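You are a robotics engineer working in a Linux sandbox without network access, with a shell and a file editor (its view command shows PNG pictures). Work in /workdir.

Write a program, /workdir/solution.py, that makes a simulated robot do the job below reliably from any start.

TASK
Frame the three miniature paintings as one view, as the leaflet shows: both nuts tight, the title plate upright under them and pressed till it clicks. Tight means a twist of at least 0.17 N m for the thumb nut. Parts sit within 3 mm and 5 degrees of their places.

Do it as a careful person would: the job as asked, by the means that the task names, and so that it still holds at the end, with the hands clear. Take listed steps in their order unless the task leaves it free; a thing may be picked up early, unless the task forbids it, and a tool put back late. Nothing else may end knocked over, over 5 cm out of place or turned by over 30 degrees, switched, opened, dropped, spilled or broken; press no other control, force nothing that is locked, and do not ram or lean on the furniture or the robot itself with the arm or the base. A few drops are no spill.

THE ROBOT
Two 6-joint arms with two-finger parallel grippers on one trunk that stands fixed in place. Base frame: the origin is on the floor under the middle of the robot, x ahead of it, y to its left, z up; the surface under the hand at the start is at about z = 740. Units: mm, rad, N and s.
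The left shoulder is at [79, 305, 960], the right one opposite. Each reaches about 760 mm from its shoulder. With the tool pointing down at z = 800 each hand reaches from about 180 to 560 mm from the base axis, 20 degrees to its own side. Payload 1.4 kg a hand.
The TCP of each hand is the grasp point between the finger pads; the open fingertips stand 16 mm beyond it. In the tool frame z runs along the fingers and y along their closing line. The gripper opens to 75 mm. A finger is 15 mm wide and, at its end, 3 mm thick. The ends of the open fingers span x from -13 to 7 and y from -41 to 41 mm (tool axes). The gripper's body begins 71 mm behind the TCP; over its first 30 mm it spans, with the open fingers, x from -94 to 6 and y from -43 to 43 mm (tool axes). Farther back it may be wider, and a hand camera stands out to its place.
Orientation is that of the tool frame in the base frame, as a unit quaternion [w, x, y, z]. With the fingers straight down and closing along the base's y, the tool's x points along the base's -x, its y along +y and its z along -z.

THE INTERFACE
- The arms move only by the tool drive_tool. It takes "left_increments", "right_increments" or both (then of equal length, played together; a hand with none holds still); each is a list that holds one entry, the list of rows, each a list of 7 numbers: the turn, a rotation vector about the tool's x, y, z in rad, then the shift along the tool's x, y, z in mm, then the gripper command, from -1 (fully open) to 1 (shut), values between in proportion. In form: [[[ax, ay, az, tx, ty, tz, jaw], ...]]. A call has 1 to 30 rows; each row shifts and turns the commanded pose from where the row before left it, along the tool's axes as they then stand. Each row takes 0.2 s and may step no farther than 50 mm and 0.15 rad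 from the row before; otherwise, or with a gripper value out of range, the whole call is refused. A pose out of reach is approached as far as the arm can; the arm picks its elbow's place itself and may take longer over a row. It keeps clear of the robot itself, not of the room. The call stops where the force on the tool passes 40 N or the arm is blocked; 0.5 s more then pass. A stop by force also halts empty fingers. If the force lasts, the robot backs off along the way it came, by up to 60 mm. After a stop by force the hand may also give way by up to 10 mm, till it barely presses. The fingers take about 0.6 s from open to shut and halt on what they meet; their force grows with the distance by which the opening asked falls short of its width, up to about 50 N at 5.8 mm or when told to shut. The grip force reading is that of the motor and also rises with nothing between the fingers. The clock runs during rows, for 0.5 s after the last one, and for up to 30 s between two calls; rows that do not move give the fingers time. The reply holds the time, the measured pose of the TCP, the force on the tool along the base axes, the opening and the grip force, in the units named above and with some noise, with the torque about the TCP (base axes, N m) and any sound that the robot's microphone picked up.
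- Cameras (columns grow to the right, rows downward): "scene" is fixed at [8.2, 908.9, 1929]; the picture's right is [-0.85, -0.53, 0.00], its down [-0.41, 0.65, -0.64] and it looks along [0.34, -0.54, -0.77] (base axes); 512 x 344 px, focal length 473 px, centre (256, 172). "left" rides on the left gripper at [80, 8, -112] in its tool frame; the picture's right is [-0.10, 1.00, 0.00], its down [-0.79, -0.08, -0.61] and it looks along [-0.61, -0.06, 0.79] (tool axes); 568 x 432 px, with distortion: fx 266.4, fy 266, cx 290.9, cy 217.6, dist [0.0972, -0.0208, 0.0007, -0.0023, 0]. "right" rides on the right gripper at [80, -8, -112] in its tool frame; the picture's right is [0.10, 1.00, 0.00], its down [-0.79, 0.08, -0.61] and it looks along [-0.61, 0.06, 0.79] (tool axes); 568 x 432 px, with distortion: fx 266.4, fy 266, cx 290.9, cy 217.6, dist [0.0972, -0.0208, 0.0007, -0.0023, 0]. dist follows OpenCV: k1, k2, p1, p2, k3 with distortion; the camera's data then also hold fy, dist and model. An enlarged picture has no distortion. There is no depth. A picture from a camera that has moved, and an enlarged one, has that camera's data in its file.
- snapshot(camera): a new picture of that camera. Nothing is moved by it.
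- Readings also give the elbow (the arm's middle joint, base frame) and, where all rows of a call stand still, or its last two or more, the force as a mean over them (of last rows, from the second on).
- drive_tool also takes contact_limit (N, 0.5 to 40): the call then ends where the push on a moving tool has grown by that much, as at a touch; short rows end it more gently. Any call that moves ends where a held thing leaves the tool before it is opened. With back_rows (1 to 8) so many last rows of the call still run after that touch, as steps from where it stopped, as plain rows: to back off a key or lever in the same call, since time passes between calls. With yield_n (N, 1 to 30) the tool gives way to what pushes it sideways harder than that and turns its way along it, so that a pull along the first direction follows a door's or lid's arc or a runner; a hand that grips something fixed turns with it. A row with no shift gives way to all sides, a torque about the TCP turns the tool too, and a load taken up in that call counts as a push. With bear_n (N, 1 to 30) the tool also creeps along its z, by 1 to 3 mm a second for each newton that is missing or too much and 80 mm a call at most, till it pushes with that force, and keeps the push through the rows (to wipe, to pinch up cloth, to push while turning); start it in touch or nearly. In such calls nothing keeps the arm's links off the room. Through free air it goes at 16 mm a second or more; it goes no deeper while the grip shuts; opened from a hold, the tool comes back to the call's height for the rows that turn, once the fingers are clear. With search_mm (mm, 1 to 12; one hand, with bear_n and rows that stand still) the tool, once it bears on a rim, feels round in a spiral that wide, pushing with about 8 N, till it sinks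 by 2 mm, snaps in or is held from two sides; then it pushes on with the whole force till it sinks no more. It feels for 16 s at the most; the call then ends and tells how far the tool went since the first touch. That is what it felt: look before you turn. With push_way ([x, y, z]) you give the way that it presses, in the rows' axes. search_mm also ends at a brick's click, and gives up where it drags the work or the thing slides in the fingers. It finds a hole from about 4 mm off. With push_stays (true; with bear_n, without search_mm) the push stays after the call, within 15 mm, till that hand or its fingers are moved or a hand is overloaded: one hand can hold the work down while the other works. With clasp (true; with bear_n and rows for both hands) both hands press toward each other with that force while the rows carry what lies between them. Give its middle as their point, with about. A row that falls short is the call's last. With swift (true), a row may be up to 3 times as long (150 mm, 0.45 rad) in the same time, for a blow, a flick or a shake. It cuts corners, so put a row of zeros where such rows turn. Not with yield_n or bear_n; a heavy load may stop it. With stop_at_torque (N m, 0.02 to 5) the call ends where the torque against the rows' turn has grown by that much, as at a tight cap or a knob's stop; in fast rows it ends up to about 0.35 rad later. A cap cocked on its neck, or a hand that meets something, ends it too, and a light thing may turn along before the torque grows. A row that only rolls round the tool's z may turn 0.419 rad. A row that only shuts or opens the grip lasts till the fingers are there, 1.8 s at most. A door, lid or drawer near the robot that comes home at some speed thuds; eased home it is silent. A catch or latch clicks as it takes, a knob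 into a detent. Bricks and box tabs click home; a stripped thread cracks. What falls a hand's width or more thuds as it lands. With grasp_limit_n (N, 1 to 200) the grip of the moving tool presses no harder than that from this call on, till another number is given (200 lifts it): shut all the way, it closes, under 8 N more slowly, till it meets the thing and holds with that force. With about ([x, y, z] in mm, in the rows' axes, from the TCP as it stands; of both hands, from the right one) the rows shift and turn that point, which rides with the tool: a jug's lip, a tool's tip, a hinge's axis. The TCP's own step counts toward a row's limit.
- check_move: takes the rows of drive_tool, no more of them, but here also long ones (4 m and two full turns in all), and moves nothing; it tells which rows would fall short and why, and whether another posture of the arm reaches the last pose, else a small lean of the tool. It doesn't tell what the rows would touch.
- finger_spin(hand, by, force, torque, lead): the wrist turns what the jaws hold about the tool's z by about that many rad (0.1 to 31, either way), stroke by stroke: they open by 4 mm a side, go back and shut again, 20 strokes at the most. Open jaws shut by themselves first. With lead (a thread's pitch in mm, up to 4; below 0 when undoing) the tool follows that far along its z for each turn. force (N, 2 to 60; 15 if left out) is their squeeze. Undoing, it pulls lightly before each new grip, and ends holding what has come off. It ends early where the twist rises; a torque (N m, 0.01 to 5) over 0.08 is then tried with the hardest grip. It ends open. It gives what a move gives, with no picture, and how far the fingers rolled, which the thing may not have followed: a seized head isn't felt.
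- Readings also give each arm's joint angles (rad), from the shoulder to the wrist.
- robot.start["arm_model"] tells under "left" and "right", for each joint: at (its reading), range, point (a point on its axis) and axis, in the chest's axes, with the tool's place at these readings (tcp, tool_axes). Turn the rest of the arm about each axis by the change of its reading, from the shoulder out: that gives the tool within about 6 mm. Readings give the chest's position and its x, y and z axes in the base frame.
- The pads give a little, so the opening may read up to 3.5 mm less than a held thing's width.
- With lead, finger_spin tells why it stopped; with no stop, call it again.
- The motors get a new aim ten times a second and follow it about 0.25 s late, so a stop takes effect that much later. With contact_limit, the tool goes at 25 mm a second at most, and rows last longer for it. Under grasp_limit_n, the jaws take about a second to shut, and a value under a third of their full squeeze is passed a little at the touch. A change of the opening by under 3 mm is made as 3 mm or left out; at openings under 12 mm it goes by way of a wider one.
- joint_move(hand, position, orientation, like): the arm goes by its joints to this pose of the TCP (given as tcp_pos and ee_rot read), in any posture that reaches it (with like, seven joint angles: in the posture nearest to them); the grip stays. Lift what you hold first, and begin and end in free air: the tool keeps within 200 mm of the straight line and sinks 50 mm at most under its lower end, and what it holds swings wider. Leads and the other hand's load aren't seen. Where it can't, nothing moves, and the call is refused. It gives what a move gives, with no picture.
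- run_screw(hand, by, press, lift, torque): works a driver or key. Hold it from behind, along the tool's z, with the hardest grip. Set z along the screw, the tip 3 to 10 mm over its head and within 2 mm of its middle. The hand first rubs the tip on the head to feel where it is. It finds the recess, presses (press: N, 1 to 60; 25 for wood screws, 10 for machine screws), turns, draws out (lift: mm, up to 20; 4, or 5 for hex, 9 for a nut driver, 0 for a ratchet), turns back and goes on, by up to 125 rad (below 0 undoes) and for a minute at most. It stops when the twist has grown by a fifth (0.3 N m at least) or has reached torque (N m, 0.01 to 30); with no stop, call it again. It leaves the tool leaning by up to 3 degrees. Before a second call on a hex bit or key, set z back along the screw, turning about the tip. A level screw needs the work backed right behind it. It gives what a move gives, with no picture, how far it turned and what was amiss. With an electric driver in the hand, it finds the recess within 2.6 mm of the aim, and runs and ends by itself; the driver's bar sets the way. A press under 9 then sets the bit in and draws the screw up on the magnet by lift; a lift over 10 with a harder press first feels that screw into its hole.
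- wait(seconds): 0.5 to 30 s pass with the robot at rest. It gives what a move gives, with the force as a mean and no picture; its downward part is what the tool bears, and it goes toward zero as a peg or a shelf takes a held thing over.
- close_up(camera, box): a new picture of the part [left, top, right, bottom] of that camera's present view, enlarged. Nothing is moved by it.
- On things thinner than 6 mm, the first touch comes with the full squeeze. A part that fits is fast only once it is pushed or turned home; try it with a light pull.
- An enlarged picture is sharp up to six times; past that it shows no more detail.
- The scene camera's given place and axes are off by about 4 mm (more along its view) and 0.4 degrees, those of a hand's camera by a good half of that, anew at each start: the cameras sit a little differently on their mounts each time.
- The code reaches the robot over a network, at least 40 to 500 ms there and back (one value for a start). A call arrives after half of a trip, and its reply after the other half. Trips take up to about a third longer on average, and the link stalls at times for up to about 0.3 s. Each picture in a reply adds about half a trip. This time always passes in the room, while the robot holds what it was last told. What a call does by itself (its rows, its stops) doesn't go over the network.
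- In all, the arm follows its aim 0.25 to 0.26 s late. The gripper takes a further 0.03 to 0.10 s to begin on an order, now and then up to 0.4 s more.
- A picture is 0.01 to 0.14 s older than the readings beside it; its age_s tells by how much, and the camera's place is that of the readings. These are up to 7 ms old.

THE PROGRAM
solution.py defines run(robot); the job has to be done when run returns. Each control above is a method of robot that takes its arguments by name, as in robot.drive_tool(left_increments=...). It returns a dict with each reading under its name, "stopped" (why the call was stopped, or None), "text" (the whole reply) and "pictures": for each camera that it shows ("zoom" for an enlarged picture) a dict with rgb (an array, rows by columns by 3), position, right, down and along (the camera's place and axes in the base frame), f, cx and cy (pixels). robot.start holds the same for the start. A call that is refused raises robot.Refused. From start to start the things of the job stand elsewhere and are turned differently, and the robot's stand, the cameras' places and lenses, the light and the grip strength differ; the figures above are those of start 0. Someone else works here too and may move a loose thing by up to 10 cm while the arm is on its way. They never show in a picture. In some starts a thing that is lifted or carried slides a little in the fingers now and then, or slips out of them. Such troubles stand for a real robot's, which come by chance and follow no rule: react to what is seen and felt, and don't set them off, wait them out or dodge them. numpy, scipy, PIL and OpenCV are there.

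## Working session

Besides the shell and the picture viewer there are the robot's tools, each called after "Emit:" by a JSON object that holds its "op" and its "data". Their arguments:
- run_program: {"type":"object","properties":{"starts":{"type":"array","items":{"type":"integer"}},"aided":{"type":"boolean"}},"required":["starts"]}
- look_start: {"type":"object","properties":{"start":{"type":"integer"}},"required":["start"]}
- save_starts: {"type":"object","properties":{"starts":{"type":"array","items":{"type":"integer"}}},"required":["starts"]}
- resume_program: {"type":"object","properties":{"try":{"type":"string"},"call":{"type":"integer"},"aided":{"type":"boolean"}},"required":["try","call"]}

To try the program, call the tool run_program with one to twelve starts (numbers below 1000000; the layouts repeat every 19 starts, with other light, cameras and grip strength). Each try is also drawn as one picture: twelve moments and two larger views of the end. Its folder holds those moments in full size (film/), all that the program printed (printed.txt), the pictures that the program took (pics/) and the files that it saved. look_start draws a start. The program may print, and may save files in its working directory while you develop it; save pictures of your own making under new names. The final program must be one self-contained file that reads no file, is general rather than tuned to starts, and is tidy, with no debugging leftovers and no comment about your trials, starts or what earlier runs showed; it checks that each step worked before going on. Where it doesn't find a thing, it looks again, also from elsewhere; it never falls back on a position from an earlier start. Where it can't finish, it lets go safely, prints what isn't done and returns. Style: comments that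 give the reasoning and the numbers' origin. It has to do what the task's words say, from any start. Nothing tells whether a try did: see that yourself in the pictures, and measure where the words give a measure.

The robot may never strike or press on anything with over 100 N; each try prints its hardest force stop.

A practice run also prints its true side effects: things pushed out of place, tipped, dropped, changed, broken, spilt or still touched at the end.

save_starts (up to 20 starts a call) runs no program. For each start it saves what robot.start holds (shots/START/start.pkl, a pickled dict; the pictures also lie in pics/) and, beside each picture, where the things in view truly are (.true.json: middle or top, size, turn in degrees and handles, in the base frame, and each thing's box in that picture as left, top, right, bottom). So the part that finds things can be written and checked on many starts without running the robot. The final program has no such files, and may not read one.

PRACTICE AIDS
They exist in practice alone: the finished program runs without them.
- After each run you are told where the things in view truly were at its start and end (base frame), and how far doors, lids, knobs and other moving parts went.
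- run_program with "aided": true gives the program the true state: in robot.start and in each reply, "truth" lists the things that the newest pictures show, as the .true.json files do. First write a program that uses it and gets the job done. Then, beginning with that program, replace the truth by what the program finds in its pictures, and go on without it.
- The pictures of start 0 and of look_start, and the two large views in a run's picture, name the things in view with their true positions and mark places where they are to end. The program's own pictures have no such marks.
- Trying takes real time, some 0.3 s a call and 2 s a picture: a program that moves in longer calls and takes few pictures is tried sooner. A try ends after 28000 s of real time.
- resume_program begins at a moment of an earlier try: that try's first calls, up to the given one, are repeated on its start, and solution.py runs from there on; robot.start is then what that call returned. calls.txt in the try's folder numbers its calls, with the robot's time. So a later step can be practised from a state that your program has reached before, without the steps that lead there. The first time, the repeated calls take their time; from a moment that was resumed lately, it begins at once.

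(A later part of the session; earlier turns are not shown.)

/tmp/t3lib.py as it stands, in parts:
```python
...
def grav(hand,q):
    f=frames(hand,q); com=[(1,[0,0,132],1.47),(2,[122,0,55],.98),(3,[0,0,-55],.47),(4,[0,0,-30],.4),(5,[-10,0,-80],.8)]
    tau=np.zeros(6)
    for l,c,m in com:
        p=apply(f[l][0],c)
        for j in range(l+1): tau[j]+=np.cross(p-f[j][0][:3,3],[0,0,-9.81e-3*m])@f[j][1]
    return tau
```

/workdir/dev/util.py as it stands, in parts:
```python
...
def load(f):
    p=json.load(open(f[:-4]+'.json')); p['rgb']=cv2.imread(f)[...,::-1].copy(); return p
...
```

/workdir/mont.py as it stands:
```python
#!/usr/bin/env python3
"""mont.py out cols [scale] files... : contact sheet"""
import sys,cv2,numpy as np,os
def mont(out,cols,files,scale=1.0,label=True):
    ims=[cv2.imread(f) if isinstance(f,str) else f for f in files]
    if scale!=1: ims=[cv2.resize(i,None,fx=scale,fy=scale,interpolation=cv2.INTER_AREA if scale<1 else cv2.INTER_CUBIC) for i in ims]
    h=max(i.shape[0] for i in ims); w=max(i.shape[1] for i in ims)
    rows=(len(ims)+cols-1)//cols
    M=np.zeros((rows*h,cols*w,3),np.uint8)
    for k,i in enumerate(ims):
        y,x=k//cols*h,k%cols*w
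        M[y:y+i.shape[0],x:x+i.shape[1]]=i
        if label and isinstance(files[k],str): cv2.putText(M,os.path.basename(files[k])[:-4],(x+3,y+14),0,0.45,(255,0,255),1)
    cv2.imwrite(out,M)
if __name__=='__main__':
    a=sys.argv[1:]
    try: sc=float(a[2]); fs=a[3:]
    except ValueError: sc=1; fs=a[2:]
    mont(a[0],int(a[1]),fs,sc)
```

View /workdir/v/a.png

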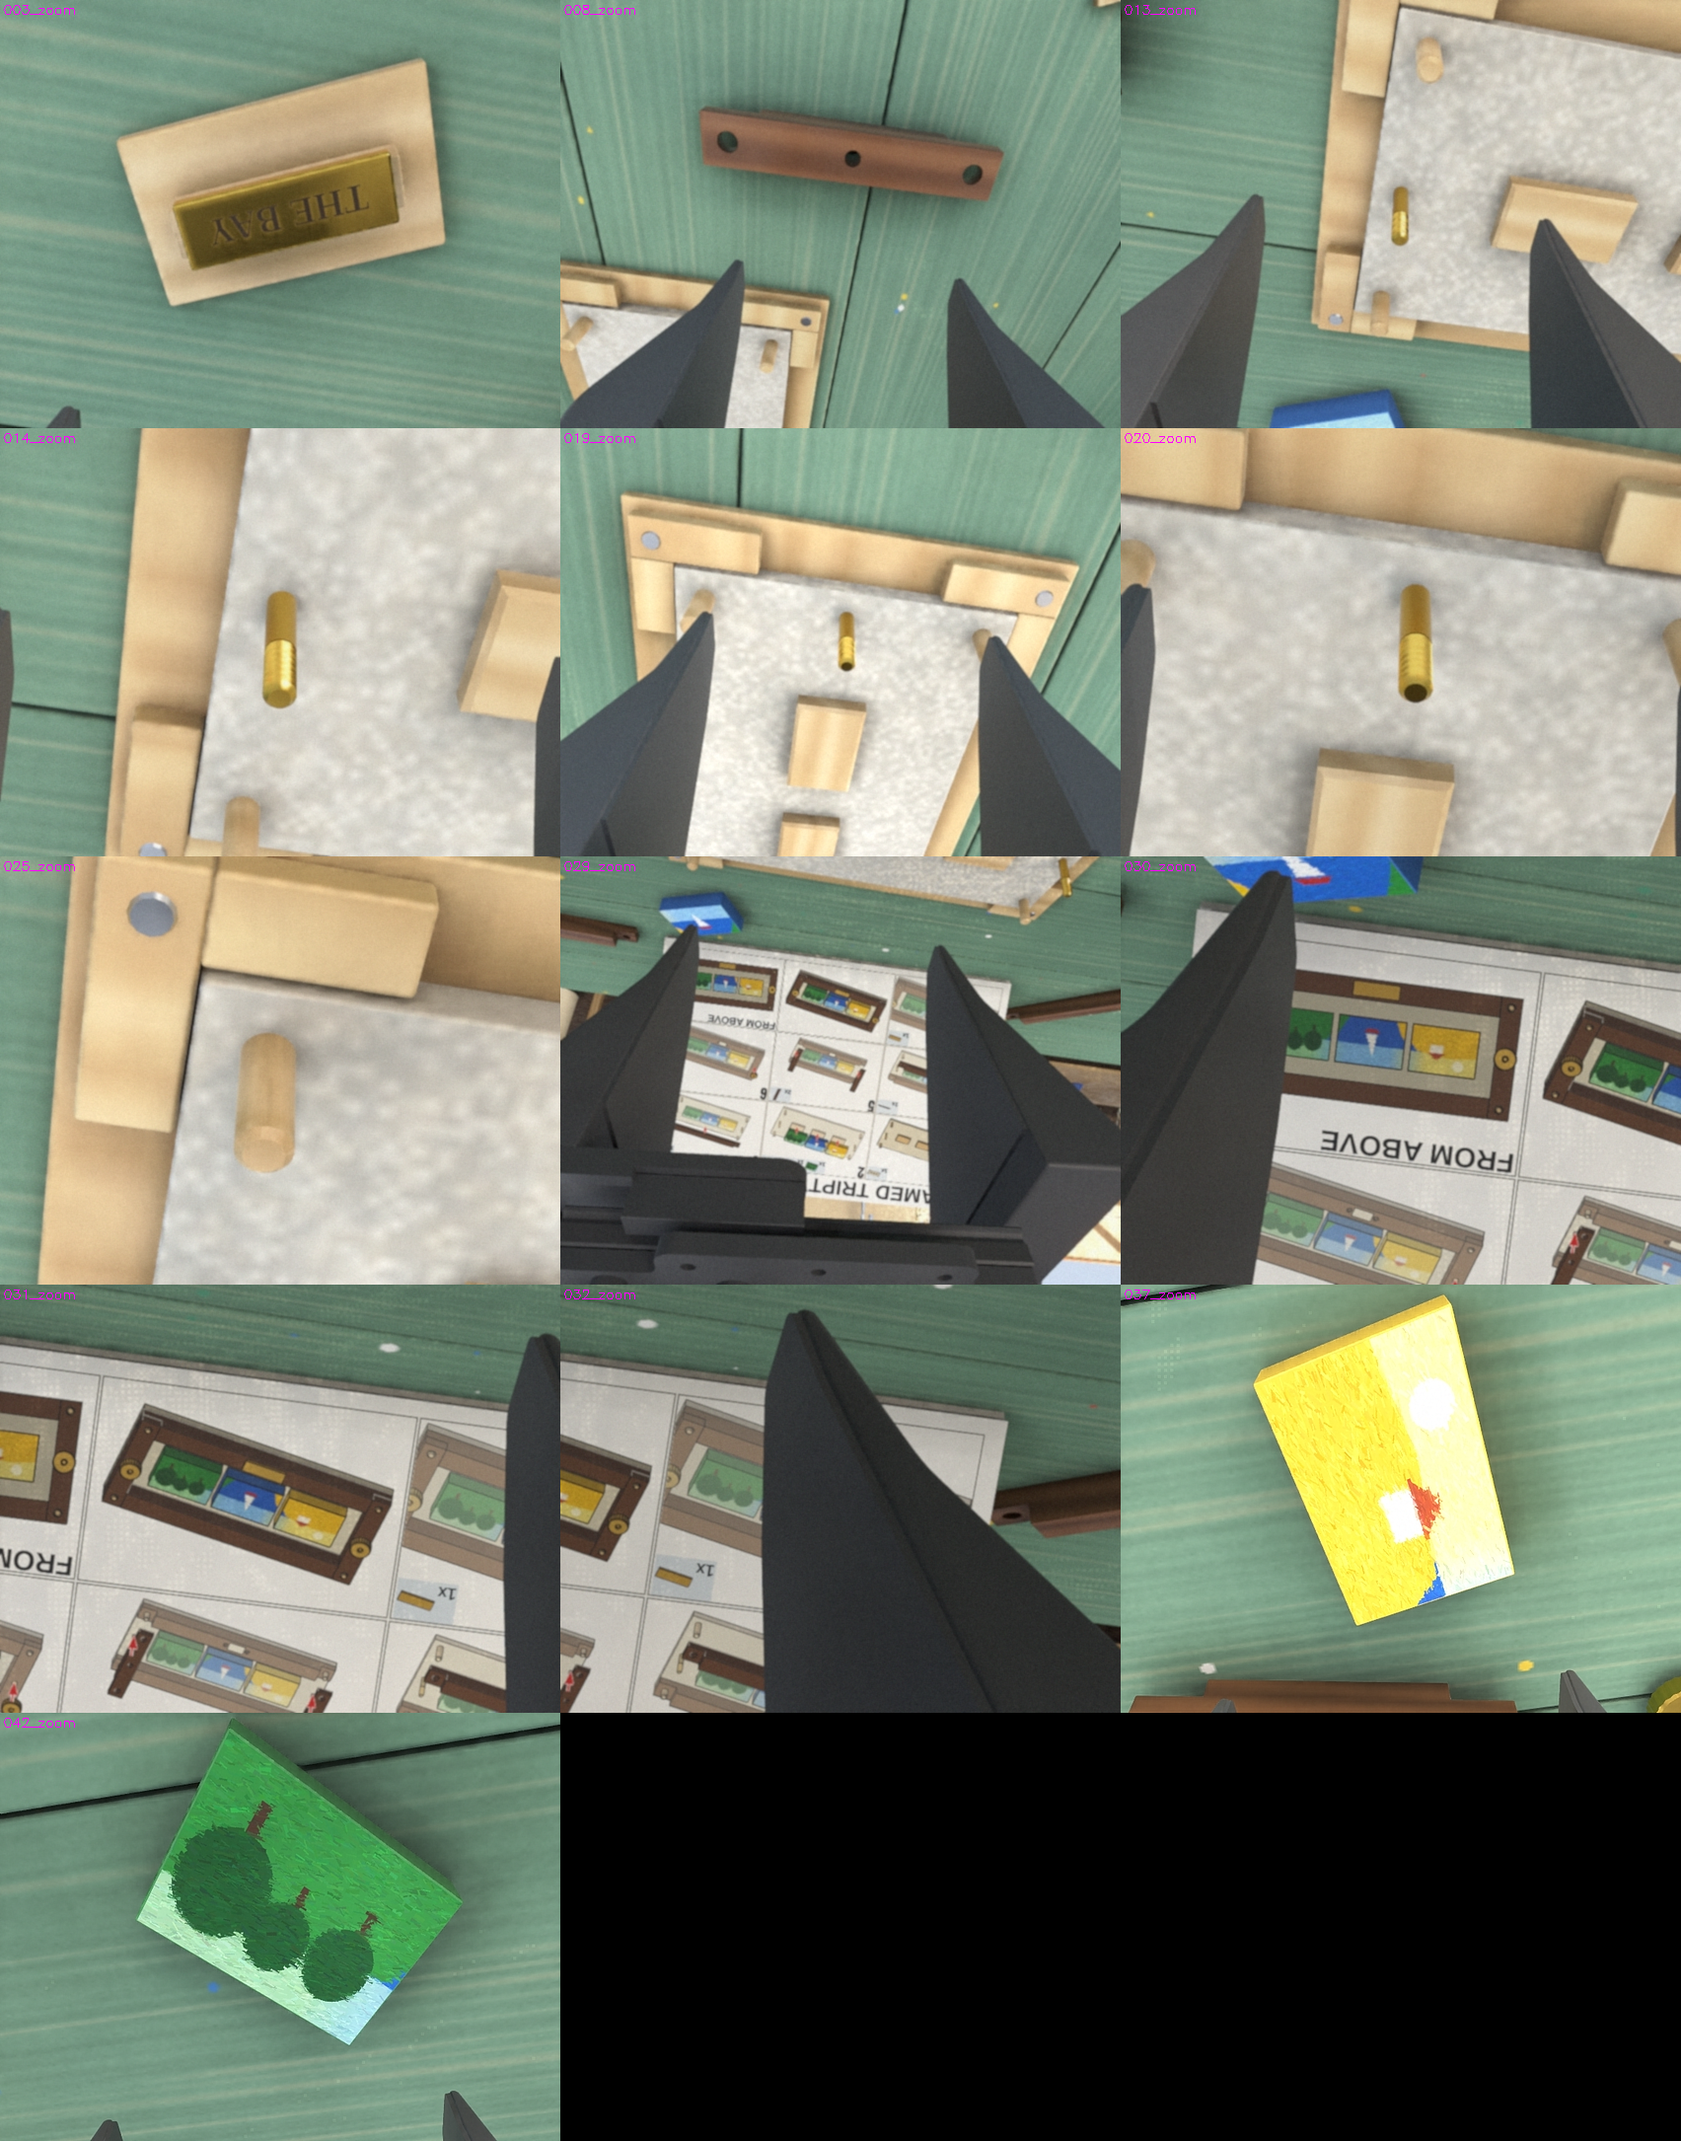

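```bash
cd /workdir; cat > /tmp/lay.py <<'E'
import json,glob,numpy as np,cv2,sys,pickle
sys.path.insert(0,'/workdir')
from mont import mont
ims=[];ALL={}
for s in range(19):
    th={}
    for f in glob.glob(f'shots/{s}/pics/*.true.json'):
        for t in json.load(open(f))['things']: th[(t['name'],tuple(t['centre']))]=t
    ALL[s]=list(th.values())
    sc=.36; im=np.full((330,480,3),255,np.uint8)
    P=lambda x,y:(int(240-y*sc),int(330-(x-60)*sc))
    for y in(300,-300):
        cv2.circle(im,P(60,y),int(535*sc),(200,200,200),1); cv2.circle(im,P(60,y),int(650*sc),(230,230,230),1)
    for t in th.values():
        x,y,z=t['centre'];a=np.radians(t['yaw']);w,h,_=t['size']
        c=np.array([P(x+i*w/2*np.cos(a)-j*h/2*np.sin(a),y+i*w/2*np.sin(a)+j*h/2*np.cos(a)) for i,j in((1,1),(1,-1),(-1,-1),(-1,1))])
        col={'miniature painting':(0,160,0),'marked long frame rail':(0,0,255),'long frame rail':(0,60,130),'short frame rail':(130,60,0),'thumb nut':(0,170,200)}.get(t['name'],(120,120,120))
        cv2.polylines(im,[c],True,col,1,cv2.LINE_AA)
        if t['name'] in('miniature painting','title plate'): cv2.line(im,P(x,y),P(x-40*np.sin(a),y+40*np.cos(a)),col,2)
    cv2.putText(im,str(s),(5,20),0,.7,(0,0,0),2); cv2.rectangle(im,(0,0),(479,329),(0,0,0)); ims.append(im)
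    print(s,len(th),sorted(set(t['name'] for t in th.values())-{'miniature painting','marked long frame rail','long frame rail','short frame rail','thumb nut','title plate','plate rest'}))
pickle.dump(ALL,open('/workdir/dev/layouts.pkl','wb'))
cv2.imwrite('v/a.png',np.vstack([np.hstack((ims+[ims[0]*0])[i:i+4]) for i in range(0,20,4)]))
E
python /tmp/lay.py
```

```text
0 11 []
1 13 ['backing board', 'leaflet']
2 12 ['backing board']
3 12 ['backing board']
4 12 ['backing board']
5 12 ['backing board']
6 12 ['backing board']
7 13 ['backing board', 'leaflet']
8 11 ['backing board']
9 10 []
10 12 ['backing board']
11 12 ['backing board']
12 11 []
13 11 ['backing board']
14 11 []
15 12 ['backing board']
16 11 ['backing board']
17 12 ['backing board']
18 12 ['backing board']
```

View /workdir/v/a.png

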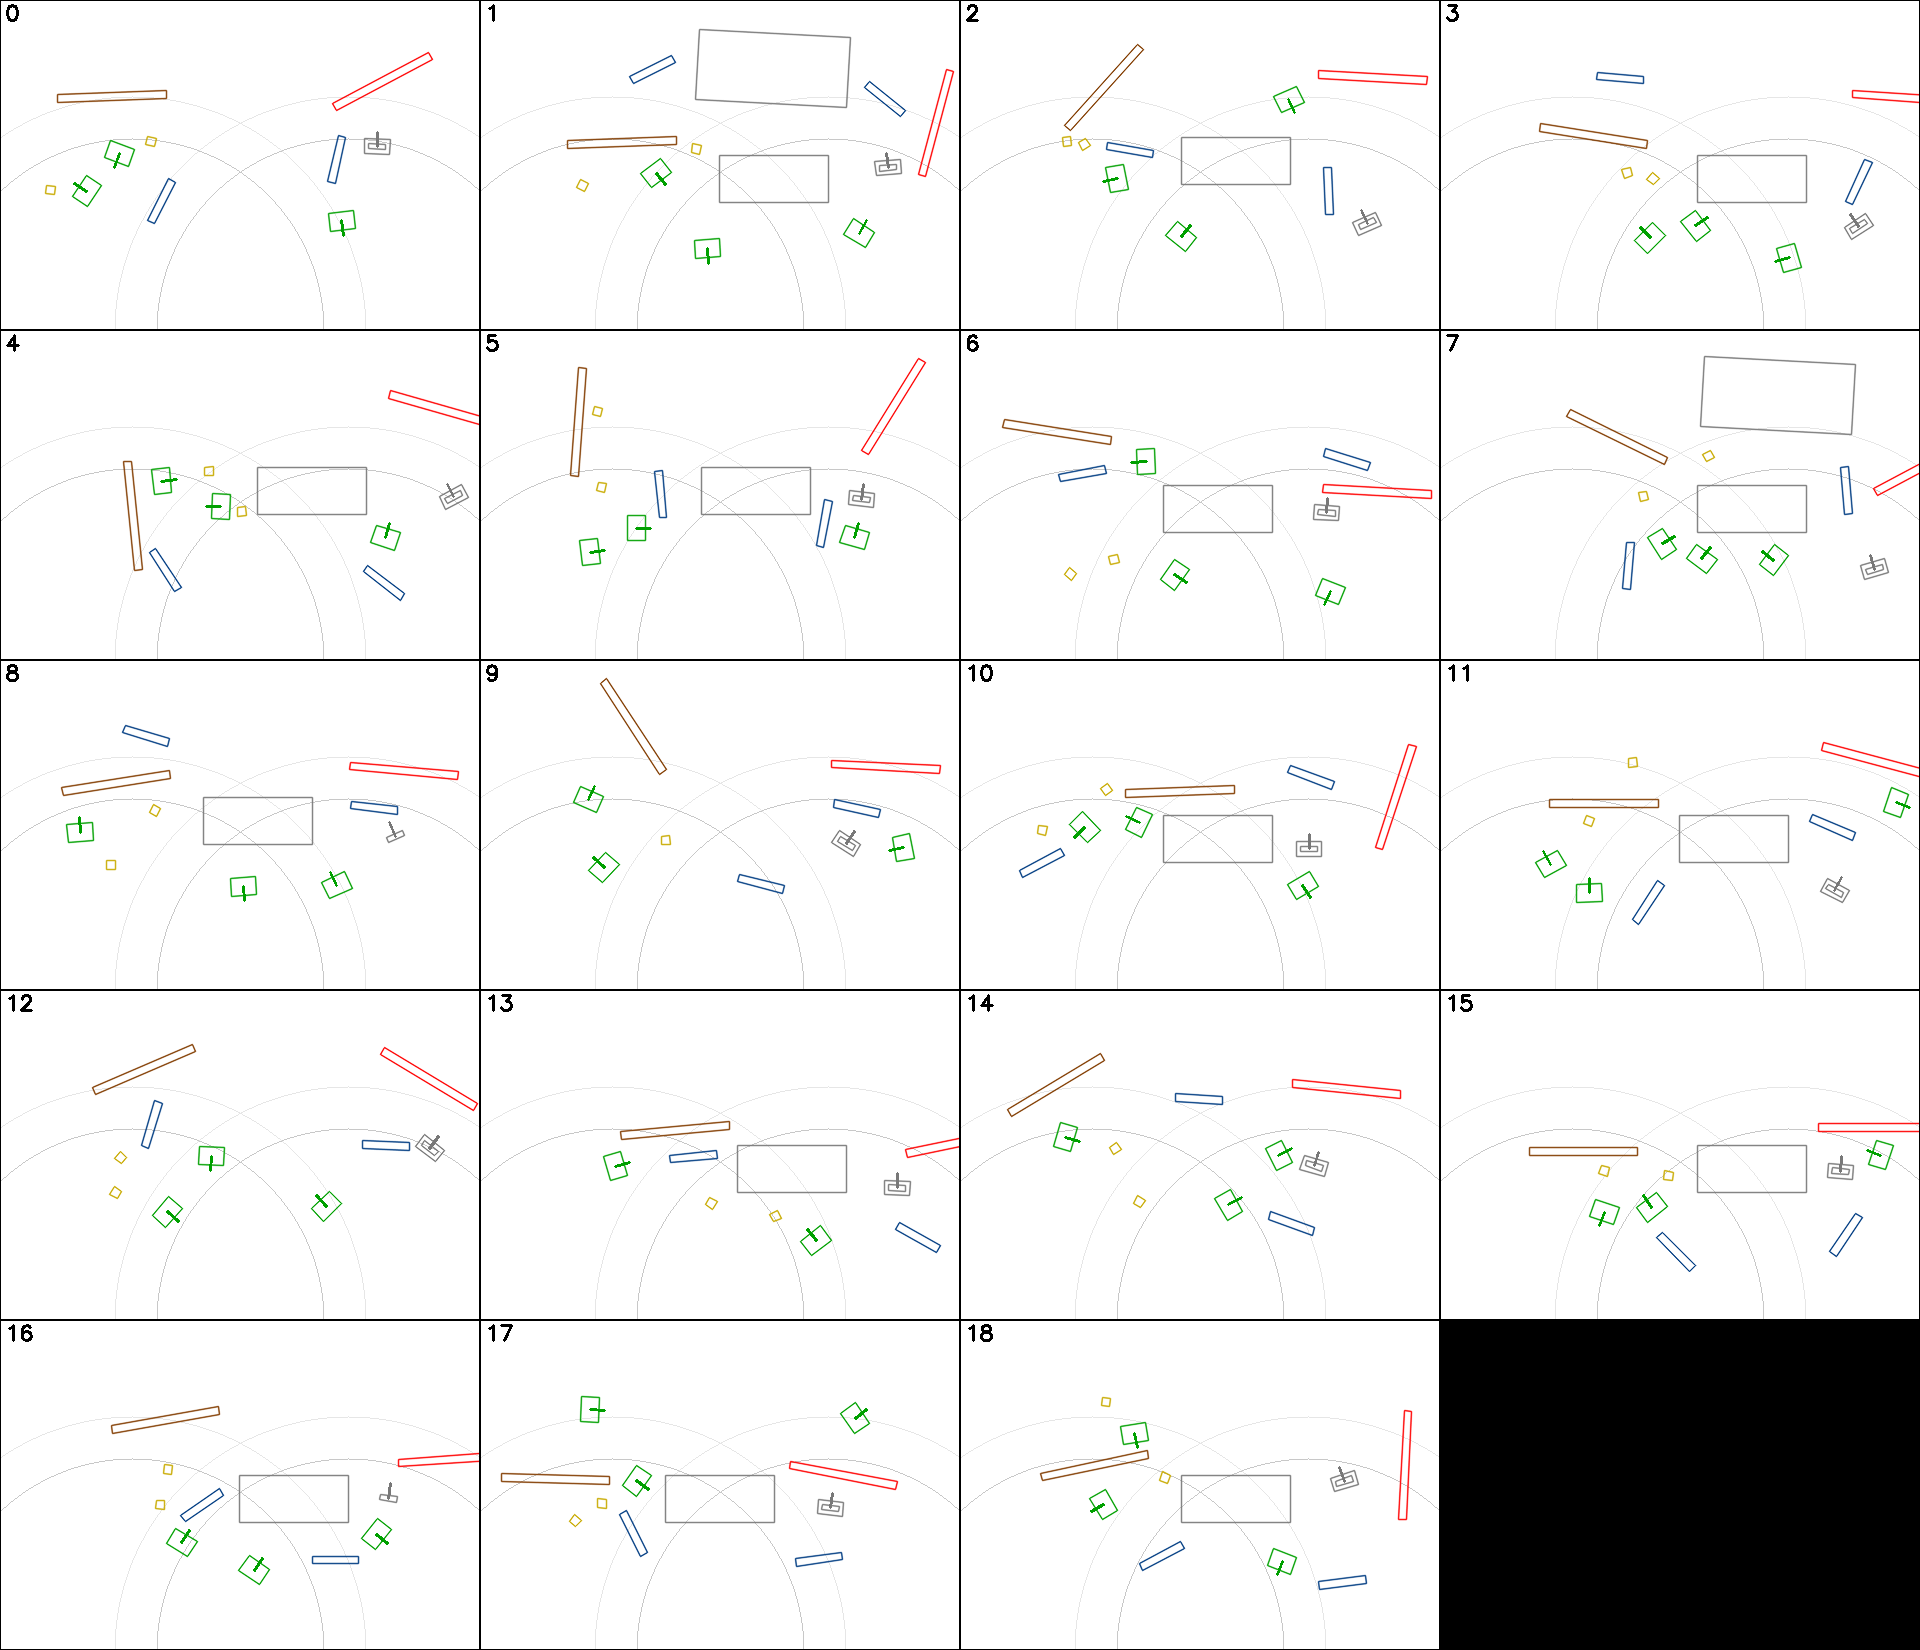

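```bash
cd /workdir; python - <<'E'
import pickle,numpy as np
st,log=pickle.load(open('runs/007_start2/log.pkl','rb'))
print({k:v for k,v in st.items() if k not in('pictures','text','truth')})
for n,k,r,last in log[:6]:
    print(n,{a:(b if a!='pictures' else {c:{x:y for x,y in p.items() if x!='rgb'} for c,p in b.items()}) for a,b in r.items() if a not in('truth',)})
E
cat runs/007_start2/calls.txt | head -12
```

```text
{'stopped': None, 'time': 0.0, 'left_tcp_pos': [352.8, 174.1, 961.8], 'left_ee_rot': [-0.003, 0.001, 1.0, 0.0], 'left_force': [-0.1, -0.1, 0.4], 'left_moment': [0.02, 0.01, 0.02], 'left_opening': 75.1, 'left_gripper_force': 0.1, 'left_joint angles': [0.356, 0.342, 0.0, 1.497, 1.307, 1.569, 0.354], 'left_elbow': [162.0, 261.9, 1209.0], 'right_tcp_pos': [280.5, -433.9, 958.2], 'right_ee_rot': [0.001, 0.001, 1.0, -0.006], 'right_force': [0.1, 0.2, -0.2], 'right_moment': [0.04, -0.02, 0.01], 'right_opening': 75.1, 'right_gripper_force': 0.1, 'right_joint angles': [-0.463, 0.091, 0.0, 1.817, 1.227, 1.581, -0.461], 'right_elbow': [98.8, -320.1, 1223.0], 'chest position': [-0.0, -0.1, 959.8], 'chest axes': [[1.0, -0.0002, 0.0], [0.0002, 1.0, 0.0], [0.0, 0.0, 1.0]], 'arm_model': {'left': {'at': [0.35675, 0.34156, 0.0, 1.49732, 1.30673, 1.5687, 0.35448], 'range': [[-2.58309, 3.01942], [-1.53589, 2.05949], [0.0, 0.0], [0.03491, 3.05433], [-1.53589, 1.53589], [0.03491, 3.10669], [-2.05949, 2.05949]], 'point': [[60.0, 300.0, -40.9], [78.7, 293.0, 0.0], [78.7, 293.0, 0.0], [161.6, 262.1, 248.8], [397.9, 174.1, 241.7], [434.6, 160.4, 167.5], [397.4, 174.2, 132.4]], 'axis': [[0.0, 0.0, -1.0], [0.3492, 0.9371, 0.0], [0.0, 0.0, 0.0], [0.3492, 0.9371, 0.0], [0.3492, 0.9371, 0.0], [0.9371, -0.3492, -0.0041], [0.0046, 0.0005, 1.0]], 'slides': [False, False, False, False, False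, False, False], 'tcp': [352.8, 174.2, 1.6], 'tool_axes': [[-1.0, 0.0022, 0.0046], [0.0022, 1.0, -0.0005], [-0.0046, -0.0005, -1.0]]}, 'right': {'at': [-0.46286, 0.09076, 0.0, 1.81741, 1.22697, 1.58144, -0.46094], 'range': [[-2.58309, 3.01942], [-1.53589, 2.05949], [0.0, 0.0], [0.03491, 3.05433], [-1.53589, 1.53589], [0.03491, 3.10669], [-2.05949, 2.05949]], 'point': [[60.0, -300.0, -40.9], [77.9, -308.9, 0.0], [77.9, -308.9, 0.0], [99.3, -319.6, 262.9], [323.9, -431.7, 238.5], [359.7, -449.6, 164.7], [324.4, -432.4, 129.2]], 'axis': [[0.0, 0.0, 1.0], [0.4465, 0.8948, 0.0], [0.0, 0.0, 0.0], [0.4465, 0.8948, 0.0], [0.4465, 0.8948, 0.0], [-0.8948, 0.4465, -0.0066], [0.0011, -0.0125, -0.9999]], 'slides': [False, False, False, False, False, False, False], 'tcp': [280.5, -433.9, -1.9], 'tool_axes': [[-1.0, 0.0019, -0.0011], [0.0019, 0.9999, -0.0125], [0.0011, -0.0125, -0.9999]]}}}
joint_move {'stopped': None, 'text': 'time: 1.6\nleft_tcp_pos: [188.6, 498.1, 960.7]\nleft_ee_rot: [-0.002, -0.199, 0.98, 0.003]\nleft_force: [4.4, 2.6, 1.1]\nleft_moment: [0.03, 0.06, 0.03]\nleft_opening: 75.1\nleft_gripper_force: 0.0\nleft_joint angles: [-0.901, 0.009, 0.0, 1.894, 1.237, 1.578, -0.499]\nleft_elbow: [74.2, 317.0, 1223.9]\nright_tcp_pos: [280.5, -434.0, 958.2]\nright_ee_rot: [0.001, 0.001, 1.0, -0.006]\nright_force: [-0.9, 0.9, 0.4]\nright_moment: [-0.01, 0.0, -0.01]\nright_opening: 75.1\nright_gripper_force: 0.0\nright_joint angles: [-0.464, 0.091, 0.0, 1.817, 1.227, 1.581, -0.461]\nright_elbow: [98.8, -320.1, 1223.0]\nchest position: [-0.0, -0.1, 959.8]\nchest axes: [[1.0, 0.0001, 0.0], [-0.0001, 1.0, 0.0], [0.0, 0.0, 1.0]]', 'time': 1.6, 'left_tcp_pos': [188.6, 498.1, 960.7], 'left_ee_rot': [-0.002, -0.199, 0.98, 0.003], 'left_force': [4.4, 2.6, 1.1], 'left_moment': [0.03, 0.06,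 0.03], 'left_opening': 75.1, 'left_gripper_force': 0.0, 'left_joint angles': [-0.901, 0.009, 0.0, 1.894, 1.237, 1.578, -0.499], 'left_elbow': [74.2, 317.0, 1223.9], 'right_tcp_pos': [280.5, -434.0, 958.2], 'right_ee_rot': [0.001, 0.001, 1.0, -0.006], 'right_force': [-0.9, 0.9, 0.4], 'right_moment': [-0.01, 0.0, -0.01], 'right_opening': 75.1, 'right_gripper_force': 0.0, 'right_joint angles': [-0.464, 0.091, 0.0, 1.817, 1.227, 1.581, -0.461], 'right_elbow': [98.8, -320.1, 1223.0], 'chest position': [-0.0, -0.1, 959.8], 'chest axes': [[1.0, 0.0001, 0.0], [-0.0001, 1.0, 0.0], [0.0, 0.0, 1.0]], 'pictures': {}}
joint_move {'stopped': None, 'text': 'time: 2.8\nleft_tcp_pos: [188.9, 497.4, 960.5]\nleft_ee_rot: [-0.002, -0.198, 0.98, 0.002]\nleft_force: [1.1, 0.4, 0.9]\nleft_moment: [0.05, 0.05, 0.02]\nleft_opening: 75.1\nleft_gripper_force: 0.0\nleft_joint angles: [-0.899, 0.007, 0.0, 1.895, 1.237, 1.578, -0.499]\nleft_elbow: [74.2, 317.0, 1223.9]\nright_tcp_pos: [189.4, -497.4, 960.9]\nright_ee_rot: [0.002, 0.2, 0.98, -0.002]\nright_force: [-1.2, 2.4, -1.0]\nright_moment: [0.01, 0.0, 0.0]\nright_opening: 75.1\nright_gripper_force: 0.1\nright_joint angles: [-0.901, 0.003, 0.0, 1.897, 1.236, 1.571, -0.497]\nright_elbow: [73.1, -316.2, 1223.9]\nchest position: [-0.0, -0.1, 959.8]\nchest axes: [[1.0, 0.0, 0.0], [0.0, 1.0, 0.0], [0.0, 0.0, 1.0]]', 'time': 2.8, 'left_tcp_pos': [188.9, 497.4, 960.5], 'left_ee_rot': [-0.002, -0.198, 0.98, 0.002], 'left_force': [1.1, 0.4, 0.9], 'left_moment': [0.05, 0.05, 0.02], 'left_opening': 75.1, 'left_gripper_force': 0.0, 'left_joint angles': [-0.899, 0.007, 0.0, 1.895, 1.237, 1.578, -0.499], 'left_elbow': [74.2, 317.0, 1223.9], 'right_tcp_pos': [189.4, -497.4, 960.9], 'right_ee_rot': [0.002, 0.2, 0.98, -0.002], 'right_force': [-1.2, 2.4, -1.0], 'right_moment':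 [0.01, 0.0, 0.0], 'right_opening': 75.1, 'right_gripper_force': 0.1, 'right_joint angles': [-0.901, 0.003, 0.0, 1.897, 1.236, 1.571, -0.497], 'right_elbow': [73.1, -316.2, 1223.9], 'chest position': [-0.0, -0.1, 959.8], 'chest axes': [[1.0, 0.0, 0.0], [0.0, 1.0, 0.0], [0.0, 0.0, 1.0]], 'pictures': {}}
snapshot {'stopped': None, 'text': 'taken', 'taken': '', 'pictures': {'scene': {'position': array([ 229.4, -415.1, 1928. ]), 'right': array([ 0.71  , -0.7042,  0.    ]), 'down': array([-0.6342, -0.6393, -0.4349]), 'along': array([ 0.3063,  0.3088, -0.9005]), 'f': 420.6, 'cx': 256.0, 'cy': 172.0, 'age_s': 0.043}}}
close_up {'stopped': None, 'text': '3.00 times; it has an f, cx and cy of its own', '3.00 times; it has an f, cx and cy of its own': '', 'pictures': {'zoom': {'position': array([ 229.4, -415.1, 1928. ]), 'right': array([ 0.71  , -0.7042,  0.    ]), 'down': array([-0.6342, -0.6393, -0.4349]), 'along': array([ 0.3063,  0.3088, -0.9005]), 'f': 1261.3, 'cx': 264.5, 'cy': 50.7, 'age_s': 0.05}}}
joint_move {'stopped': None, 'text': 'time: 5.1\nleft_tcp_pos: [441.2, 80.2, 898.8]\nleft_ee_rot: [0.272, 0.691, 0.66, 0.117]\nleft_force: [-1.3, 1.8, 1.3]\nleft_moment: [-0.01, 0.08, -0.02]\nleft_opening: 75.1\nleft_gripper_force: 0.1\nleft_joint angles: [0.661, 0.3, 0.0, 1.944, 0.312, 1.716, -1.0]\nleft_elbow: [137.1, 240.1, 1211.9]\nright_tcp_pos: [189.2, -497.1, 961.0]\nright_ee_rot: [0.001, 0.2, 0.98, -0.002]\nright_force: [0.6, -2.0, 1.5]\nright_moment: [-0.01, 0.01, -0.03]\nright_opening: 75.1\nright_gripper_force: 0.1\nright_joint angles: [-0.901, 0.003, 0.0, 1.897, 1.236, 1.573, -0.497]\nright_elbow: [73.1, -316.2, 1223.9]\nchest position: [-0.0, -0.2, 959.8]\nchest axes: [[1.0, -0.0001, 0.0], [0.0001, 1.0, 0.0], [0.0, 0.0, 1.0]]', 'time': 5.1, 'left_tcp_pos': [441.2, 80.2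, 898.8], 'left_ee_rot': [0.272, 0.691, 0.66, 0.117], 'left_force': [-1.3, 1.8, 1.3], 'left_moment': [-0.01, 0.08, -0.02], 'left_opening': 75.1, 'left_gripper_force': 0.1, 'left_joint angles': [0.661, 0.3, 0.0, 1.944, 0.312, 1.716, -1.0], 'left_elbow': [137.1, 240.1, 1211.9], 'right_tcp_pos': [189.2, -497.1, 961.0], 'right_ee_rot': [0.001, 0.2, 0.98, -0.002], 'right_force': [0.6, -2.0, 1.5], 'right_moment': [-0.01, 0.01, -0.03], 'right_opening': 75.1, 'right_gripper_force': 0.1, 'right_joint angles': [-0.901, 0.003, 0.0, 1.897, 1.236, 1.573, -0.497], 'right_elbow': [73.1, -316.2, 1223.9], 'chest position': [-0.0, -0.2, 959.8], 'chest axes': [[1.0, -0.0001, 0.0], [0.0001, 1.0, 0.0], [0.0, 0.0, 1.0]], 'pictures': {}}
drive_tool {'stopped': None, 'time': 6.2, 'left_tcp_pos': [441.0, 79.9, 899.0], 'left_ee_rot': [0.273, 0.691, 0.659, 0.116], 'left_force': [-1.4, 0.2, 0.7], 'left_mean force': [-1.01, 0.93, -0.22], 'left_moment': [-0.05, 0.01, 0.02], 'left_opening': 75.1, 'left_gripper_force': 0.1, 'left_joint angles': [0.661, 0.3, 0.0, 1.944, 0.312, 1.714, -1.0], 'left_elbow': [137.1, 240.1, 1211.9], 'right_tcp_pos': [189.3, -497.0, 961.0], 'right_ee_rot': [0.001, 0.199, 0.98, -0.002], 'right_force': [0.9, -0.9, 1.2], 'right_mean force': [1.02, -0.59, 0.37], 'right_moment': [-0.02, 0.03, 0.0], 'right_opening': 75.1, 'right_gripper_force': 0.1, 'right_joint angles': [-0.901, 0.003, 0.0, 1.897, 1.236, 1.573, -0.497], 'right_elbow': [73.1, -316.2, 1223.9], "left joints allow a turn about the tool's z of": [1.047, -3.142], 'chest position': [-0.0, -0.1, 959.8], 'chest axes': [[1.0, 0.0, 0.0], [0.0, 1.0, 0.0], [0.0, 0.0, 1.0]], 'pictures': {}}
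1 1.6 s joint_move
2 2.8 s joint_move
3 2.9 s snapshot
4 3.1 s close_up
5 5.1 s joint_move
6 6.2 s drive_tool
7 6.3 s snapshot
8 7.8 s joint_move
9 8.8 s drive_tool
10 9.0 s snapshot
11 10.7 s joint_move
12 11.8 s drive_tool
```

```bash
mkdir -p /workdir/src; cd /workdir; cat > src/a_math.py <<'E'
import itertools

import cv2
import numpy as np
from scipy.spatial import ConvexHull
from scipy.spatial.transform import Rotation

# Units are mm, rad, N and s. Poses are 4x4 matrices; most helpers take stacks of them too.

DEG = np.pi / 180
UP = np.array([0.0, 0.0, 1.0])
DOWN = np.diag([-1.0, 1.0, -1.0, 1.0])  # the tool pointing down and closing along y


def shift(x=0.0, y=0.0, z=0.0):
    x, y, z = np.broadcast_arrays(x, y, z)
    T = np.tile(np.eye(4), x.shape + (1, 1))
    T[..., 0, 3], T[..., 1, 3], T[..., 2, 3] = x, y, z
    return T


def turn(axis, angle):
    """Rotation about axis 0 (x), 1 (y) or 2 (z)."""
    angle = np.asarray(angle, float)
    T = np.tile(np.eye(4), angle.shape + (1, 1))
    i, j = (axis + 1) % 3, (axis + 2) % 3
    T[..., i, i] = T[..., j, j] = np.cos(angle)
    T[..., j, i] = np.sin(angle)
    T[..., i, j] = -np.sin(angle)
    return T


def inv(T):
    out = np.array(T, float)
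    out[..., :3, :3] = np.swapaxes(T[..., :3, :3], -1, -2)
    out[..., :3, 3] = -np.einsum('...ji,...j->...i', T[..., :3, :3], T[..., :3, 3])
    return out


def apply(T, points):
    """Points (n, 3) moved by a pose, or by each of a stack of poses; or one point (3,)."""
    points = np.asarray(points, float)
    if points.ndim == 1:
        return T[..., :3, :3] @ points + T[..., :3, 3]
    return points @ np.swapaxes(T[..., :3, :3], -1, -2) + T[..., None, :3, 3]


def twist(d):
    """The pose of six numbers: a shift and a rotation vector."""
    d = np.asarray(d, float)
    T = shift(d[..., 0], d[..., 1], d[..., 2])
    T[..., :3, :3] = Rotation.from_rotvec(d[..., 3:]).as_matrix()
    return T


def untwist(T):
    return np.concatenate([T[..., :3, 3], Rotation.from_matrix(T[..., :3, :3]).as_rotvec()], -1)


def length(v):
    return np.linalg.norm(v, axis=-1)


def unit(v):
    return v / (length(v)[..., None] + 1e-12)


def wrap(angle):
    return (angle + np.pi) % (2 * np.pi) - np.pi


def heading(T):
    return np.arctan2(T[..., 1, 0], T[..., 0, 0])


def tilt(T):
    return np.arccos(np.clip(T[..., 2, 2], -1, 1))


def grid(*axes):
    """All combinations of the axes' values, as one flat array for each axis."""
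    return [a.ravel() for a in np.meshgrid(*axes, indexing='ij')]
E
cat > src/b_kin.py <<'E'
# ---------------------------------------------------------------------------------------------
# The arm's geometry. Link lengths and joint ranges are those of robot.start['arm_model'].
# Joints: base turn, shoulder, elbow, wrist pitch, wrist swing, roll.

UPPER_ARM = 264.0
FOREARM, FOREARM_BEND = np.hypot(245.0, 60.0), np.arctan2(60.0, 245.0)
STRETCH = UPPER_ARM + FOREARM
JOINT_AXES = (2, 1, 1, 1, 0, 2)
JOINT_LOW = np.array([-2.5, -1.53, 0.04, -1.53, -1.53, -2.055])
JOINT_HIGH = np.array([2.5, 2.05, 3.05, 1.53, 1.53, 2.055])
LINKS = [np.eye(4), shift(20), shift(z=UPPER_ARM) @ turn(1, -np.pi / 2),
         shift(245, 0, 60) @ turn(1, -np.pi / 2), shift(z=-74), np.eye(4)]
FLANGE = shift(-44, 0, -166.3) @ DOWN
# Rough link masses (joint, centre, kg) of such an arm; they only give the sag its pattern.
MASSES = [(1, (0, 0, 132), 1.47), (2, (122, 0, 55), 0.98), (3, (0, 0, -55), 0.47),
          (4, (0, 0, -30), 0.4), (5, (-10, 0, -80), 0.8)]


def joint_frames(q):
    frames, T = [], np.eye(4)
    for j in range(6):
        T = T @ LINKS[j] @ turn(JOINT_AXES[j], q[..., j])
        frames.append(T)
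    return frames


def forward(q):
    """The tool's pose from the foot of the arm."""
    return joint_frames(q)[-1] @ FLANGE


def inverse(T):
    """Joint angles for tool poses from the foot of the arm, and the stretch left (mm)."""
    R = T[..., :3, :3]
    wrist = T[..., :3, 3] - 44 * R[..., 0] - 166.3 * R[..., 2]
    base = np.arctan2(wrist[..., 1], wrist[..., 0])
    local = turn(2, -base) @ T
    swing = np.arcsin(np.clip(local[..., 1, 2], -1, 1))
    pitch = np.arctan2(local[..., 0, 2], -local[..., 2, 2])
    roll = heading(turn(0, -swing) @ turn(1, pitch) @ local @ DOWN)
    out = length(wrist[..., :2]) - 20 - 74 * np.sin(pitch)
    up = wrist[..., 2] + 74 * np.cos(pitch)
    far = np.hypot(out, up)
    d = np.clip(far, 20, STRETCH - 1e-6)
    rise = np.arccos((UPPER_ARM ** 2 + d * d - FOREARM ** 2) / (2 * UPPER_ARM * d))
    bend = np.arccos((UPPER_ARM ** 2 + FOREARM ** 2 - d * d) / (2 * UPPER_ARM * FOREARM))
    shoulder = np.pi / 2 - np.arctan2(up, out) - rise
    elbow = np.pi - bend + FOREARM_BEND
    q = np.stack([base, shoulder, elbow, np.pi - pitch - shoulder - elbow, swing, roll], -1)
    return q, STRETCH - far


def weight_torques(q):
    """The torque (N m) that the arm's own weight puts on each joint."""
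    frames, torques = joint_frames(q), np.zeros(q.shape)
    for link, centre, mass in MASSES:
        place = apply(frames[link], centre)
        for j in range(1, link + 1):
            lever, axis = place - frames[j][..., :3, 3], frames[j][..., :3, JOINT_AXES[j]]
            torques[..., j] += 9.81e-3 * mass * (lever[..., 0] * axis[..., 1] - lever[..., 1] * axis[..., 0])
    return torques
E
cat > solution.py <<'E'
exec(open('/workdir/src/a_math.py').read()); exec(open('/workdir/src/b_kin.py').read())
import pickle
def run(robot):
    LOG=[]; st=robot.start
    foot={'left':shift(60,300,960),'right':shift(60,-300,960)}
    def meas(r,h):
        q=r[h+'_ee_rot']; T=shift(*r[h+'_tcp_pos']); T[:3,:3]=Rotation.from_quat([*q[1:],q[0]]).as_matrix(); return T
    def jq(r,h):
        a=r[h+'_joint angles']; s=1 if h=='right' else -1
        return np.array([s*a[0],a[1],a[3],a[4],-s*(a[5]-np.pi/2),-s*a[6]])
    cmd={h:meas(st,h) for h in foot}; qc={h:jq(st,h) for h in foot}
    def send(qs,tag,**k):
        inc={}
        for h in foot:
            rows=[]
            for q in qs:
                T=foot[h]@forward(q*([1]*6 if h=='left' else [-1,1,1,1,-1,-1])); d=untwist(inv(cmd[h])@T); cmd[h]=T
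                rows.append([*map(float,d[3:]),*map(float,d[:3]),-1.0])
            inc[h+'_increments']=[rows]
        r=robot.drive_tool(**inc,**k)
        LOG.append((tag,qs[-1],{h:jq(r,h)*([1]*6 if h=='left' else [-1,1,1,1,-1,-1]) for h in foot},{a:b for a,b in r.items() if a!='pictures'}))
    q0=inverse(inv(foot['left'])@shift(500,380,860)@turn(2,.5)@DOWN)[0]
    for h in foot:
        T=foot[h]@forward(q0*([1]*6 if h=='left' else [-1,1,1,1,-1,-1])); q=Rotation.from_matrix(T[:3,:3]).as_quat()
        robot.joint_move(hand=h,position=[float(x) for x in T[:3,3]],orientation=[float(q[3]),*map(float,q[:3])]); cmd[h]=T
    q=q0.copy(); send([q],'start')
    for s in [1]*8+[-1]*16+[1]*8:
        q=q+s*np.array([.002,.002,.002,.004,.004,.004]); send([q],'step')
    for k in range(3): send([q],'still')
    for s in(1,-1,1,-1):
        send([q+s*.04],'away'); send([q+s*.02,q],'back'); send([q],'still')
    for s in(1,-1,1,-1):
        send([q+s*.04],'away')
        A=np.array([.012,.012,.012,.02,.02,.02])
        send([q+A*a for a in (-1,-1,.8,.8,-.6,-.6,.45,.45,-.3,-.3,.2,.2,-.1,-.1,0)],'dither')
    pickle.dump(LOG,open('log.pkl','wb'))
E
python - <<'E'
exec(open('/workdir/src/a_math.py').read()); exec(open('/workdir/src/b_kin.py').read())
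import pickle
q=np.random.default_rng(0).uniform(-.7,.7,(5,6))+[0,.5,1.2,.3,0,0]
print(np.abs(inverse(forward(q))[0]-q).max())
import sys; sys.path.insert(0,'/tmp'); import t3lib
print(weight_torques(q[0]), t3lib.grav('right',np.array([q[0,0],q[0,1],0,q[0,2],q[0,3],np.pi/2-q[0,4],-q[0,5]])))
for s in range(19):
    st=pickle.load(open(f'/workdir/shots/{s}/start.pkl','rb')); print(s,st['chest position'],st['arm_model']['left']['point'][0],st['left_tcp_pos'],st['right_tcp_pos'],st['pictures']['left']['f'],st['pictures']['left']['rgb'].shape)
E
```

```text
1.942890293094024e-15
[ 0.    4.61  3.06  0.7   0.26 -0.04] [ 0.    4.61  3.06  0.7  -0.26  0.04]
0 [0.1, -0.0, 959.9] [60.0, 300.0, -40.9] [337.5, 379.9, 961.1] [308.4, -373.2, 956.3] 266.4 (432, 568, 3)
1 [-0.0, 0.0, 959.9] [60.0, 300.0, -40.9] [266.1, 459.3, 1001.0] [353.7, -174.4, 961.0] 266.4 (432, 568, 3)
2 [-0.0, -0.1, 959.8] [60.0, 300.0, -40.9] [352.8, 174.1, 961.8] [280.5, -433.9, 958.2] 266.4 (432, 568, 3)
3 [0.0, -0.0, 959.8] [60.0, 300.0, -40.9] [274.9, 440.3, 959.7] [299.6, -147.9, 983.6] 266.4 (432, 568, 3)
4 [-0.1, 0.1, 960.0] [60.0, 300.0, -40.9] [308.3, 127.7, 1003.4] [259.6, -464.5, 959.7] 266.4 (432, 568, 3)
5 [-0.0, 0.1, 959.9] [60.0, 300.0, -40.9] [361.3, 329.3, 960.7] [300.7, -397.4, 958.3] 266.4 (432, 568, 3)
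6 [0.1, -0.1, 960.0] [60.0, 300.0, -40.9] [286.7, 170.0, 995.1] [313.8, -111.4, 961.1] 266.4 (432, 568, 3)
7 [0.2, -0.0, 960.1] [60.0, 300.0, -40.9] [316.6, 97.1, 961.3] [371.6, -196.5, 960.8] 266.4 (432, 568, 3)
8 [0.1, -0.2, 960.0] [60.0, 300.0, -40.9] [267.5, 580.0, 961.5] [271.1, -18.3, 961.3] 266.4 (432, 568, 3)
9 [-0.0, 0.2, 960.0] [60.0, 300.0, -40.9] [228.8, 491.7, 1012.9] [286.0, -424.3, 958.6] 266.4 (432, 568, 3)
10 [-0.0, 0.1, 960.0] [60.0, 300.0, -40.9] [343.5, 194.1, 961.5] [320.2, -93.6, 961.1] 266.4 (432, 568, 3)
11 [-0.1, 0.1, 960.0] [60.0, 300.0, -40.9] [236.6, 484.9, 1012.9] [279.7, -434.9, 958.3] 266.4 (432, 568, 3)
12 [-0.0, -0.1, 960.1] [60.0, 300.0, -40.9] [244.1, 484.8, 1023.8] [278.2, -440.2, 998.6] 266.4 (432, 568, 3)
13 [-0.1, -0.0, 960.0] [60.0, 300.0, -40.9] [277.8, 437.5, 960.1] [243.2, -485.1, 961.0] 266.4 (432, 568, 3)
14 [-0.1, -0.1, 960.1] [60.0, 300.0, -40.9] [272.5, 577.5, 961.7] [290.9, -414.9, 959.1] 266.4 (432, 568, 3)
15 [0.1, -0.1, 960.0] [60.0, 300.0, -40.9] [307.0, 129.6, 961.8] [268.6, -453.8, 959.3] 266.4 (432, 568, 3)
16 [-0.1, 0.1, 960.1] [60.0, 300.0, -40.9] [295.0, 155.2, 1007.5] [253.4, -99.4, 1018.6] 266.4 (432, 568, 3)
17 [0.0, 0.0, 960.1] [60.0, 300.0, -40.9] [292.9, 308.5, 961.5] [306.3, -379.2, 958.7] 266.4 (432, 568, 3)
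18 [-0.1, -0.2, 960.0] [60.0, 300.0, -40.9] [352.3, 178.1, 960.8] [283.0, -428.2, 958.5] 266.4 (432, 568, 3)
```

Emit:
{"op": "run_program", "data": {"starts": [2,7]}}

```text
start 2: the program crashed; ended at 38 s after 42 calls; force stops 0; side effects: none; picture: runs/009_start2/film.png
truly, at the start (base frame, mm): miniature painting middle [481.0, 230.0, 748.0], turned 11.0 degrees; miniature painting middle [700.0, -247.0, 748.0], turned 114.0 degrees; miniature painting middle [320.0, 52.0, 748.0], turned -130.0 degrees; marked long frame rail middle [762.0, -480.0, 750.0], turned -93.0 degrees; long frame rail middle [734.0, 266.0, 750.0], turned -42.0 degrees; short frame rail middle [560.0, 195.0, 750.0], turned -100.0 degrees; short frame rail middle [446.0, -357.0, 750.0], turned 2.0 degrees; thumb nut middle [583.0, 369.0, 747.0], turned -173.0 degrees; thumb nut middle [576.0, 322.0, 747.0], turned 32.0 degrees; title plate middle [355.0, -464.0, 755.0], turned -67.0 degrees; plate rest middle [355.0, -464.0, 748.0], turned -67.0 degrees; backing board middle [530.0, -100.0, 767.0], turned -90.0 degrees
truly, at the end (base frame, mm): miniature painting middle [481.0, 230.0, 748.0], turned 11.0 degrees; miniature painting middle [700.0, -247.0, 748.0], turned 114.0 degrees; miniature painting middle [320.0, 52.0, 748.0], turned -130.0 degrees; marked long frame rail middle [762.0, -480.0, 750.0], turned -93.0 degrees; long frame rail middle [734.0, 266.0, 750.0], turned -42.0 degrees; short frame rail middle [560.0, 195.0, 750.0], turned -100.0 degrees; short frame rail middle [446.0, -357.0, 750.0], turned 2.0 degrees; thumb nut middle [583.0, 369.0, 747.0], turned -173.0 degrees; thumb nut middle [576.0, 322.0, 747.0], turned 32.0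 degrees; plate rest middle [355.0, -464.0, 748.0], turned -67.0 degrees; backing board middle [530.0, -100.0, 767.0], turned -90.0 degrees
Traceback (most recent call last):
  File "solution.py", line 31, in run
    send([q+s*.04],'away'); send([q+s*.02,q],'back'); send([q],'still')
    ~~~~^^^^^^^^^^^^^^^^^^
  File "solution.py", line 20, in send
    r=robot.drive_tool(**inc,**k)
Refused: row 1 steps farther than a row can; nothing moved

start 7: the program crashed; ended at 43 s after 42 calls; force stops 0; side effects: none; picture: runs/009_start7/film.png
truly, at the start (base frame, mm): miniature painting middle [341.0, -60.0, 748.0], turned -127.0 degrees; miniature painting middle [337.0, -261.0, 748.0], turned -37.0 degrees; miniature painting middle [383.0, 50.0, 748.0], turned -148.0 degrees; marked long frame rail middle [598.0, -677.0, 750.0], turned -62.0 degrees; long frame rail middle [679.0, 174.0, 750.0], turned 64.0 degrees; short frame rail middle [322.0, 144.0, 750.0], turned -5.0 degrees; short frame rail middle [531.0, -462.0, 750.0], turned 5.0 degrees; thumb nut middle [627.0, -79.0, 747.0], turned 29.0 degrees; thumb nut middle [515.0, 102.0, 747.0], turned -77.0 degrees; title plate middle [312.0, -541.0, 755.0], turned -74.0 degrees; backing board middle [480.0, -200.0, 767.0], turned -90.0 degrees; plate rest middle [312.0, -541.0, 748.0], turned -74.0 degrees; leaflet middle [795.0, -272.0, 873.0], turned -93.0 degrees
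truly, at the end (base frame, mm): miniature painting middle [341.0, -60.0, 748.0], turned -127.0 degrees; miniature painting middle [337.0, -261.0, 748.0], turned -37.0 degrees; miniature painting middle [383.0, 50.0, 748.0], turned -148.0 degrees; marked long frame rail middle [598.0, -677.0, 750.0], turned -62.0 degrees; long frame rail middle [679.0, 174.0, 750.0], turned 64.0 degrees; short frame rail middle [322.0, 144.0, 750.0], turned -5.0 degrees; short frame rail middle [531.0, -462.0, 750.0], turned 5.0 degrees; thumb nut middle [627.0, -79.0, 747.0], turned 29.0 degrees; thumb nut middle [515.0, 102.0, 747.0], turned -77.0 degrees; title plate middle [312.0, -541.0, 755.0], turned -74.0 degrees; backing board middle [480.0, -200.0, 767.0], turned -90.0 degrees; plate rest middle [312.0, -541.0, 748.0], turned -74.0 degrees; leaflet middle [795.0, -272.0, 873.0], turned -93.0 degrees
Traceback (most recent call last):
  File "solution.py", line 31, in run
    send([q+s*.04],'away'); send([q+s*.02,q],'back'); send([q],'still')
    ~~~~^^^^^^^^^^^^^^^^^^
  File "solution.py", line 20, in send
    r=robot.drive_tool(**inc,**k)
Refused: row 1 steps farther than a row can; nothing moved
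```

```bash
cd /workdir; sed -i "s/send(\[q+s\*.04\],'away')/send([q+s*.02,q+s*.04],'away')/; s/send(\[q+A\*a for a in (-1/send([q+s*.02,q]+[q+A*a for a in (-1/" solution.py; grep -n away solution.py
```

```text
31:        send([q+s*.02,q+s*.04],'away'); send([q+s*.02,q],'back'); send([q],'still')
33:        send([q+s*.02,q+s*.04],'away')
```

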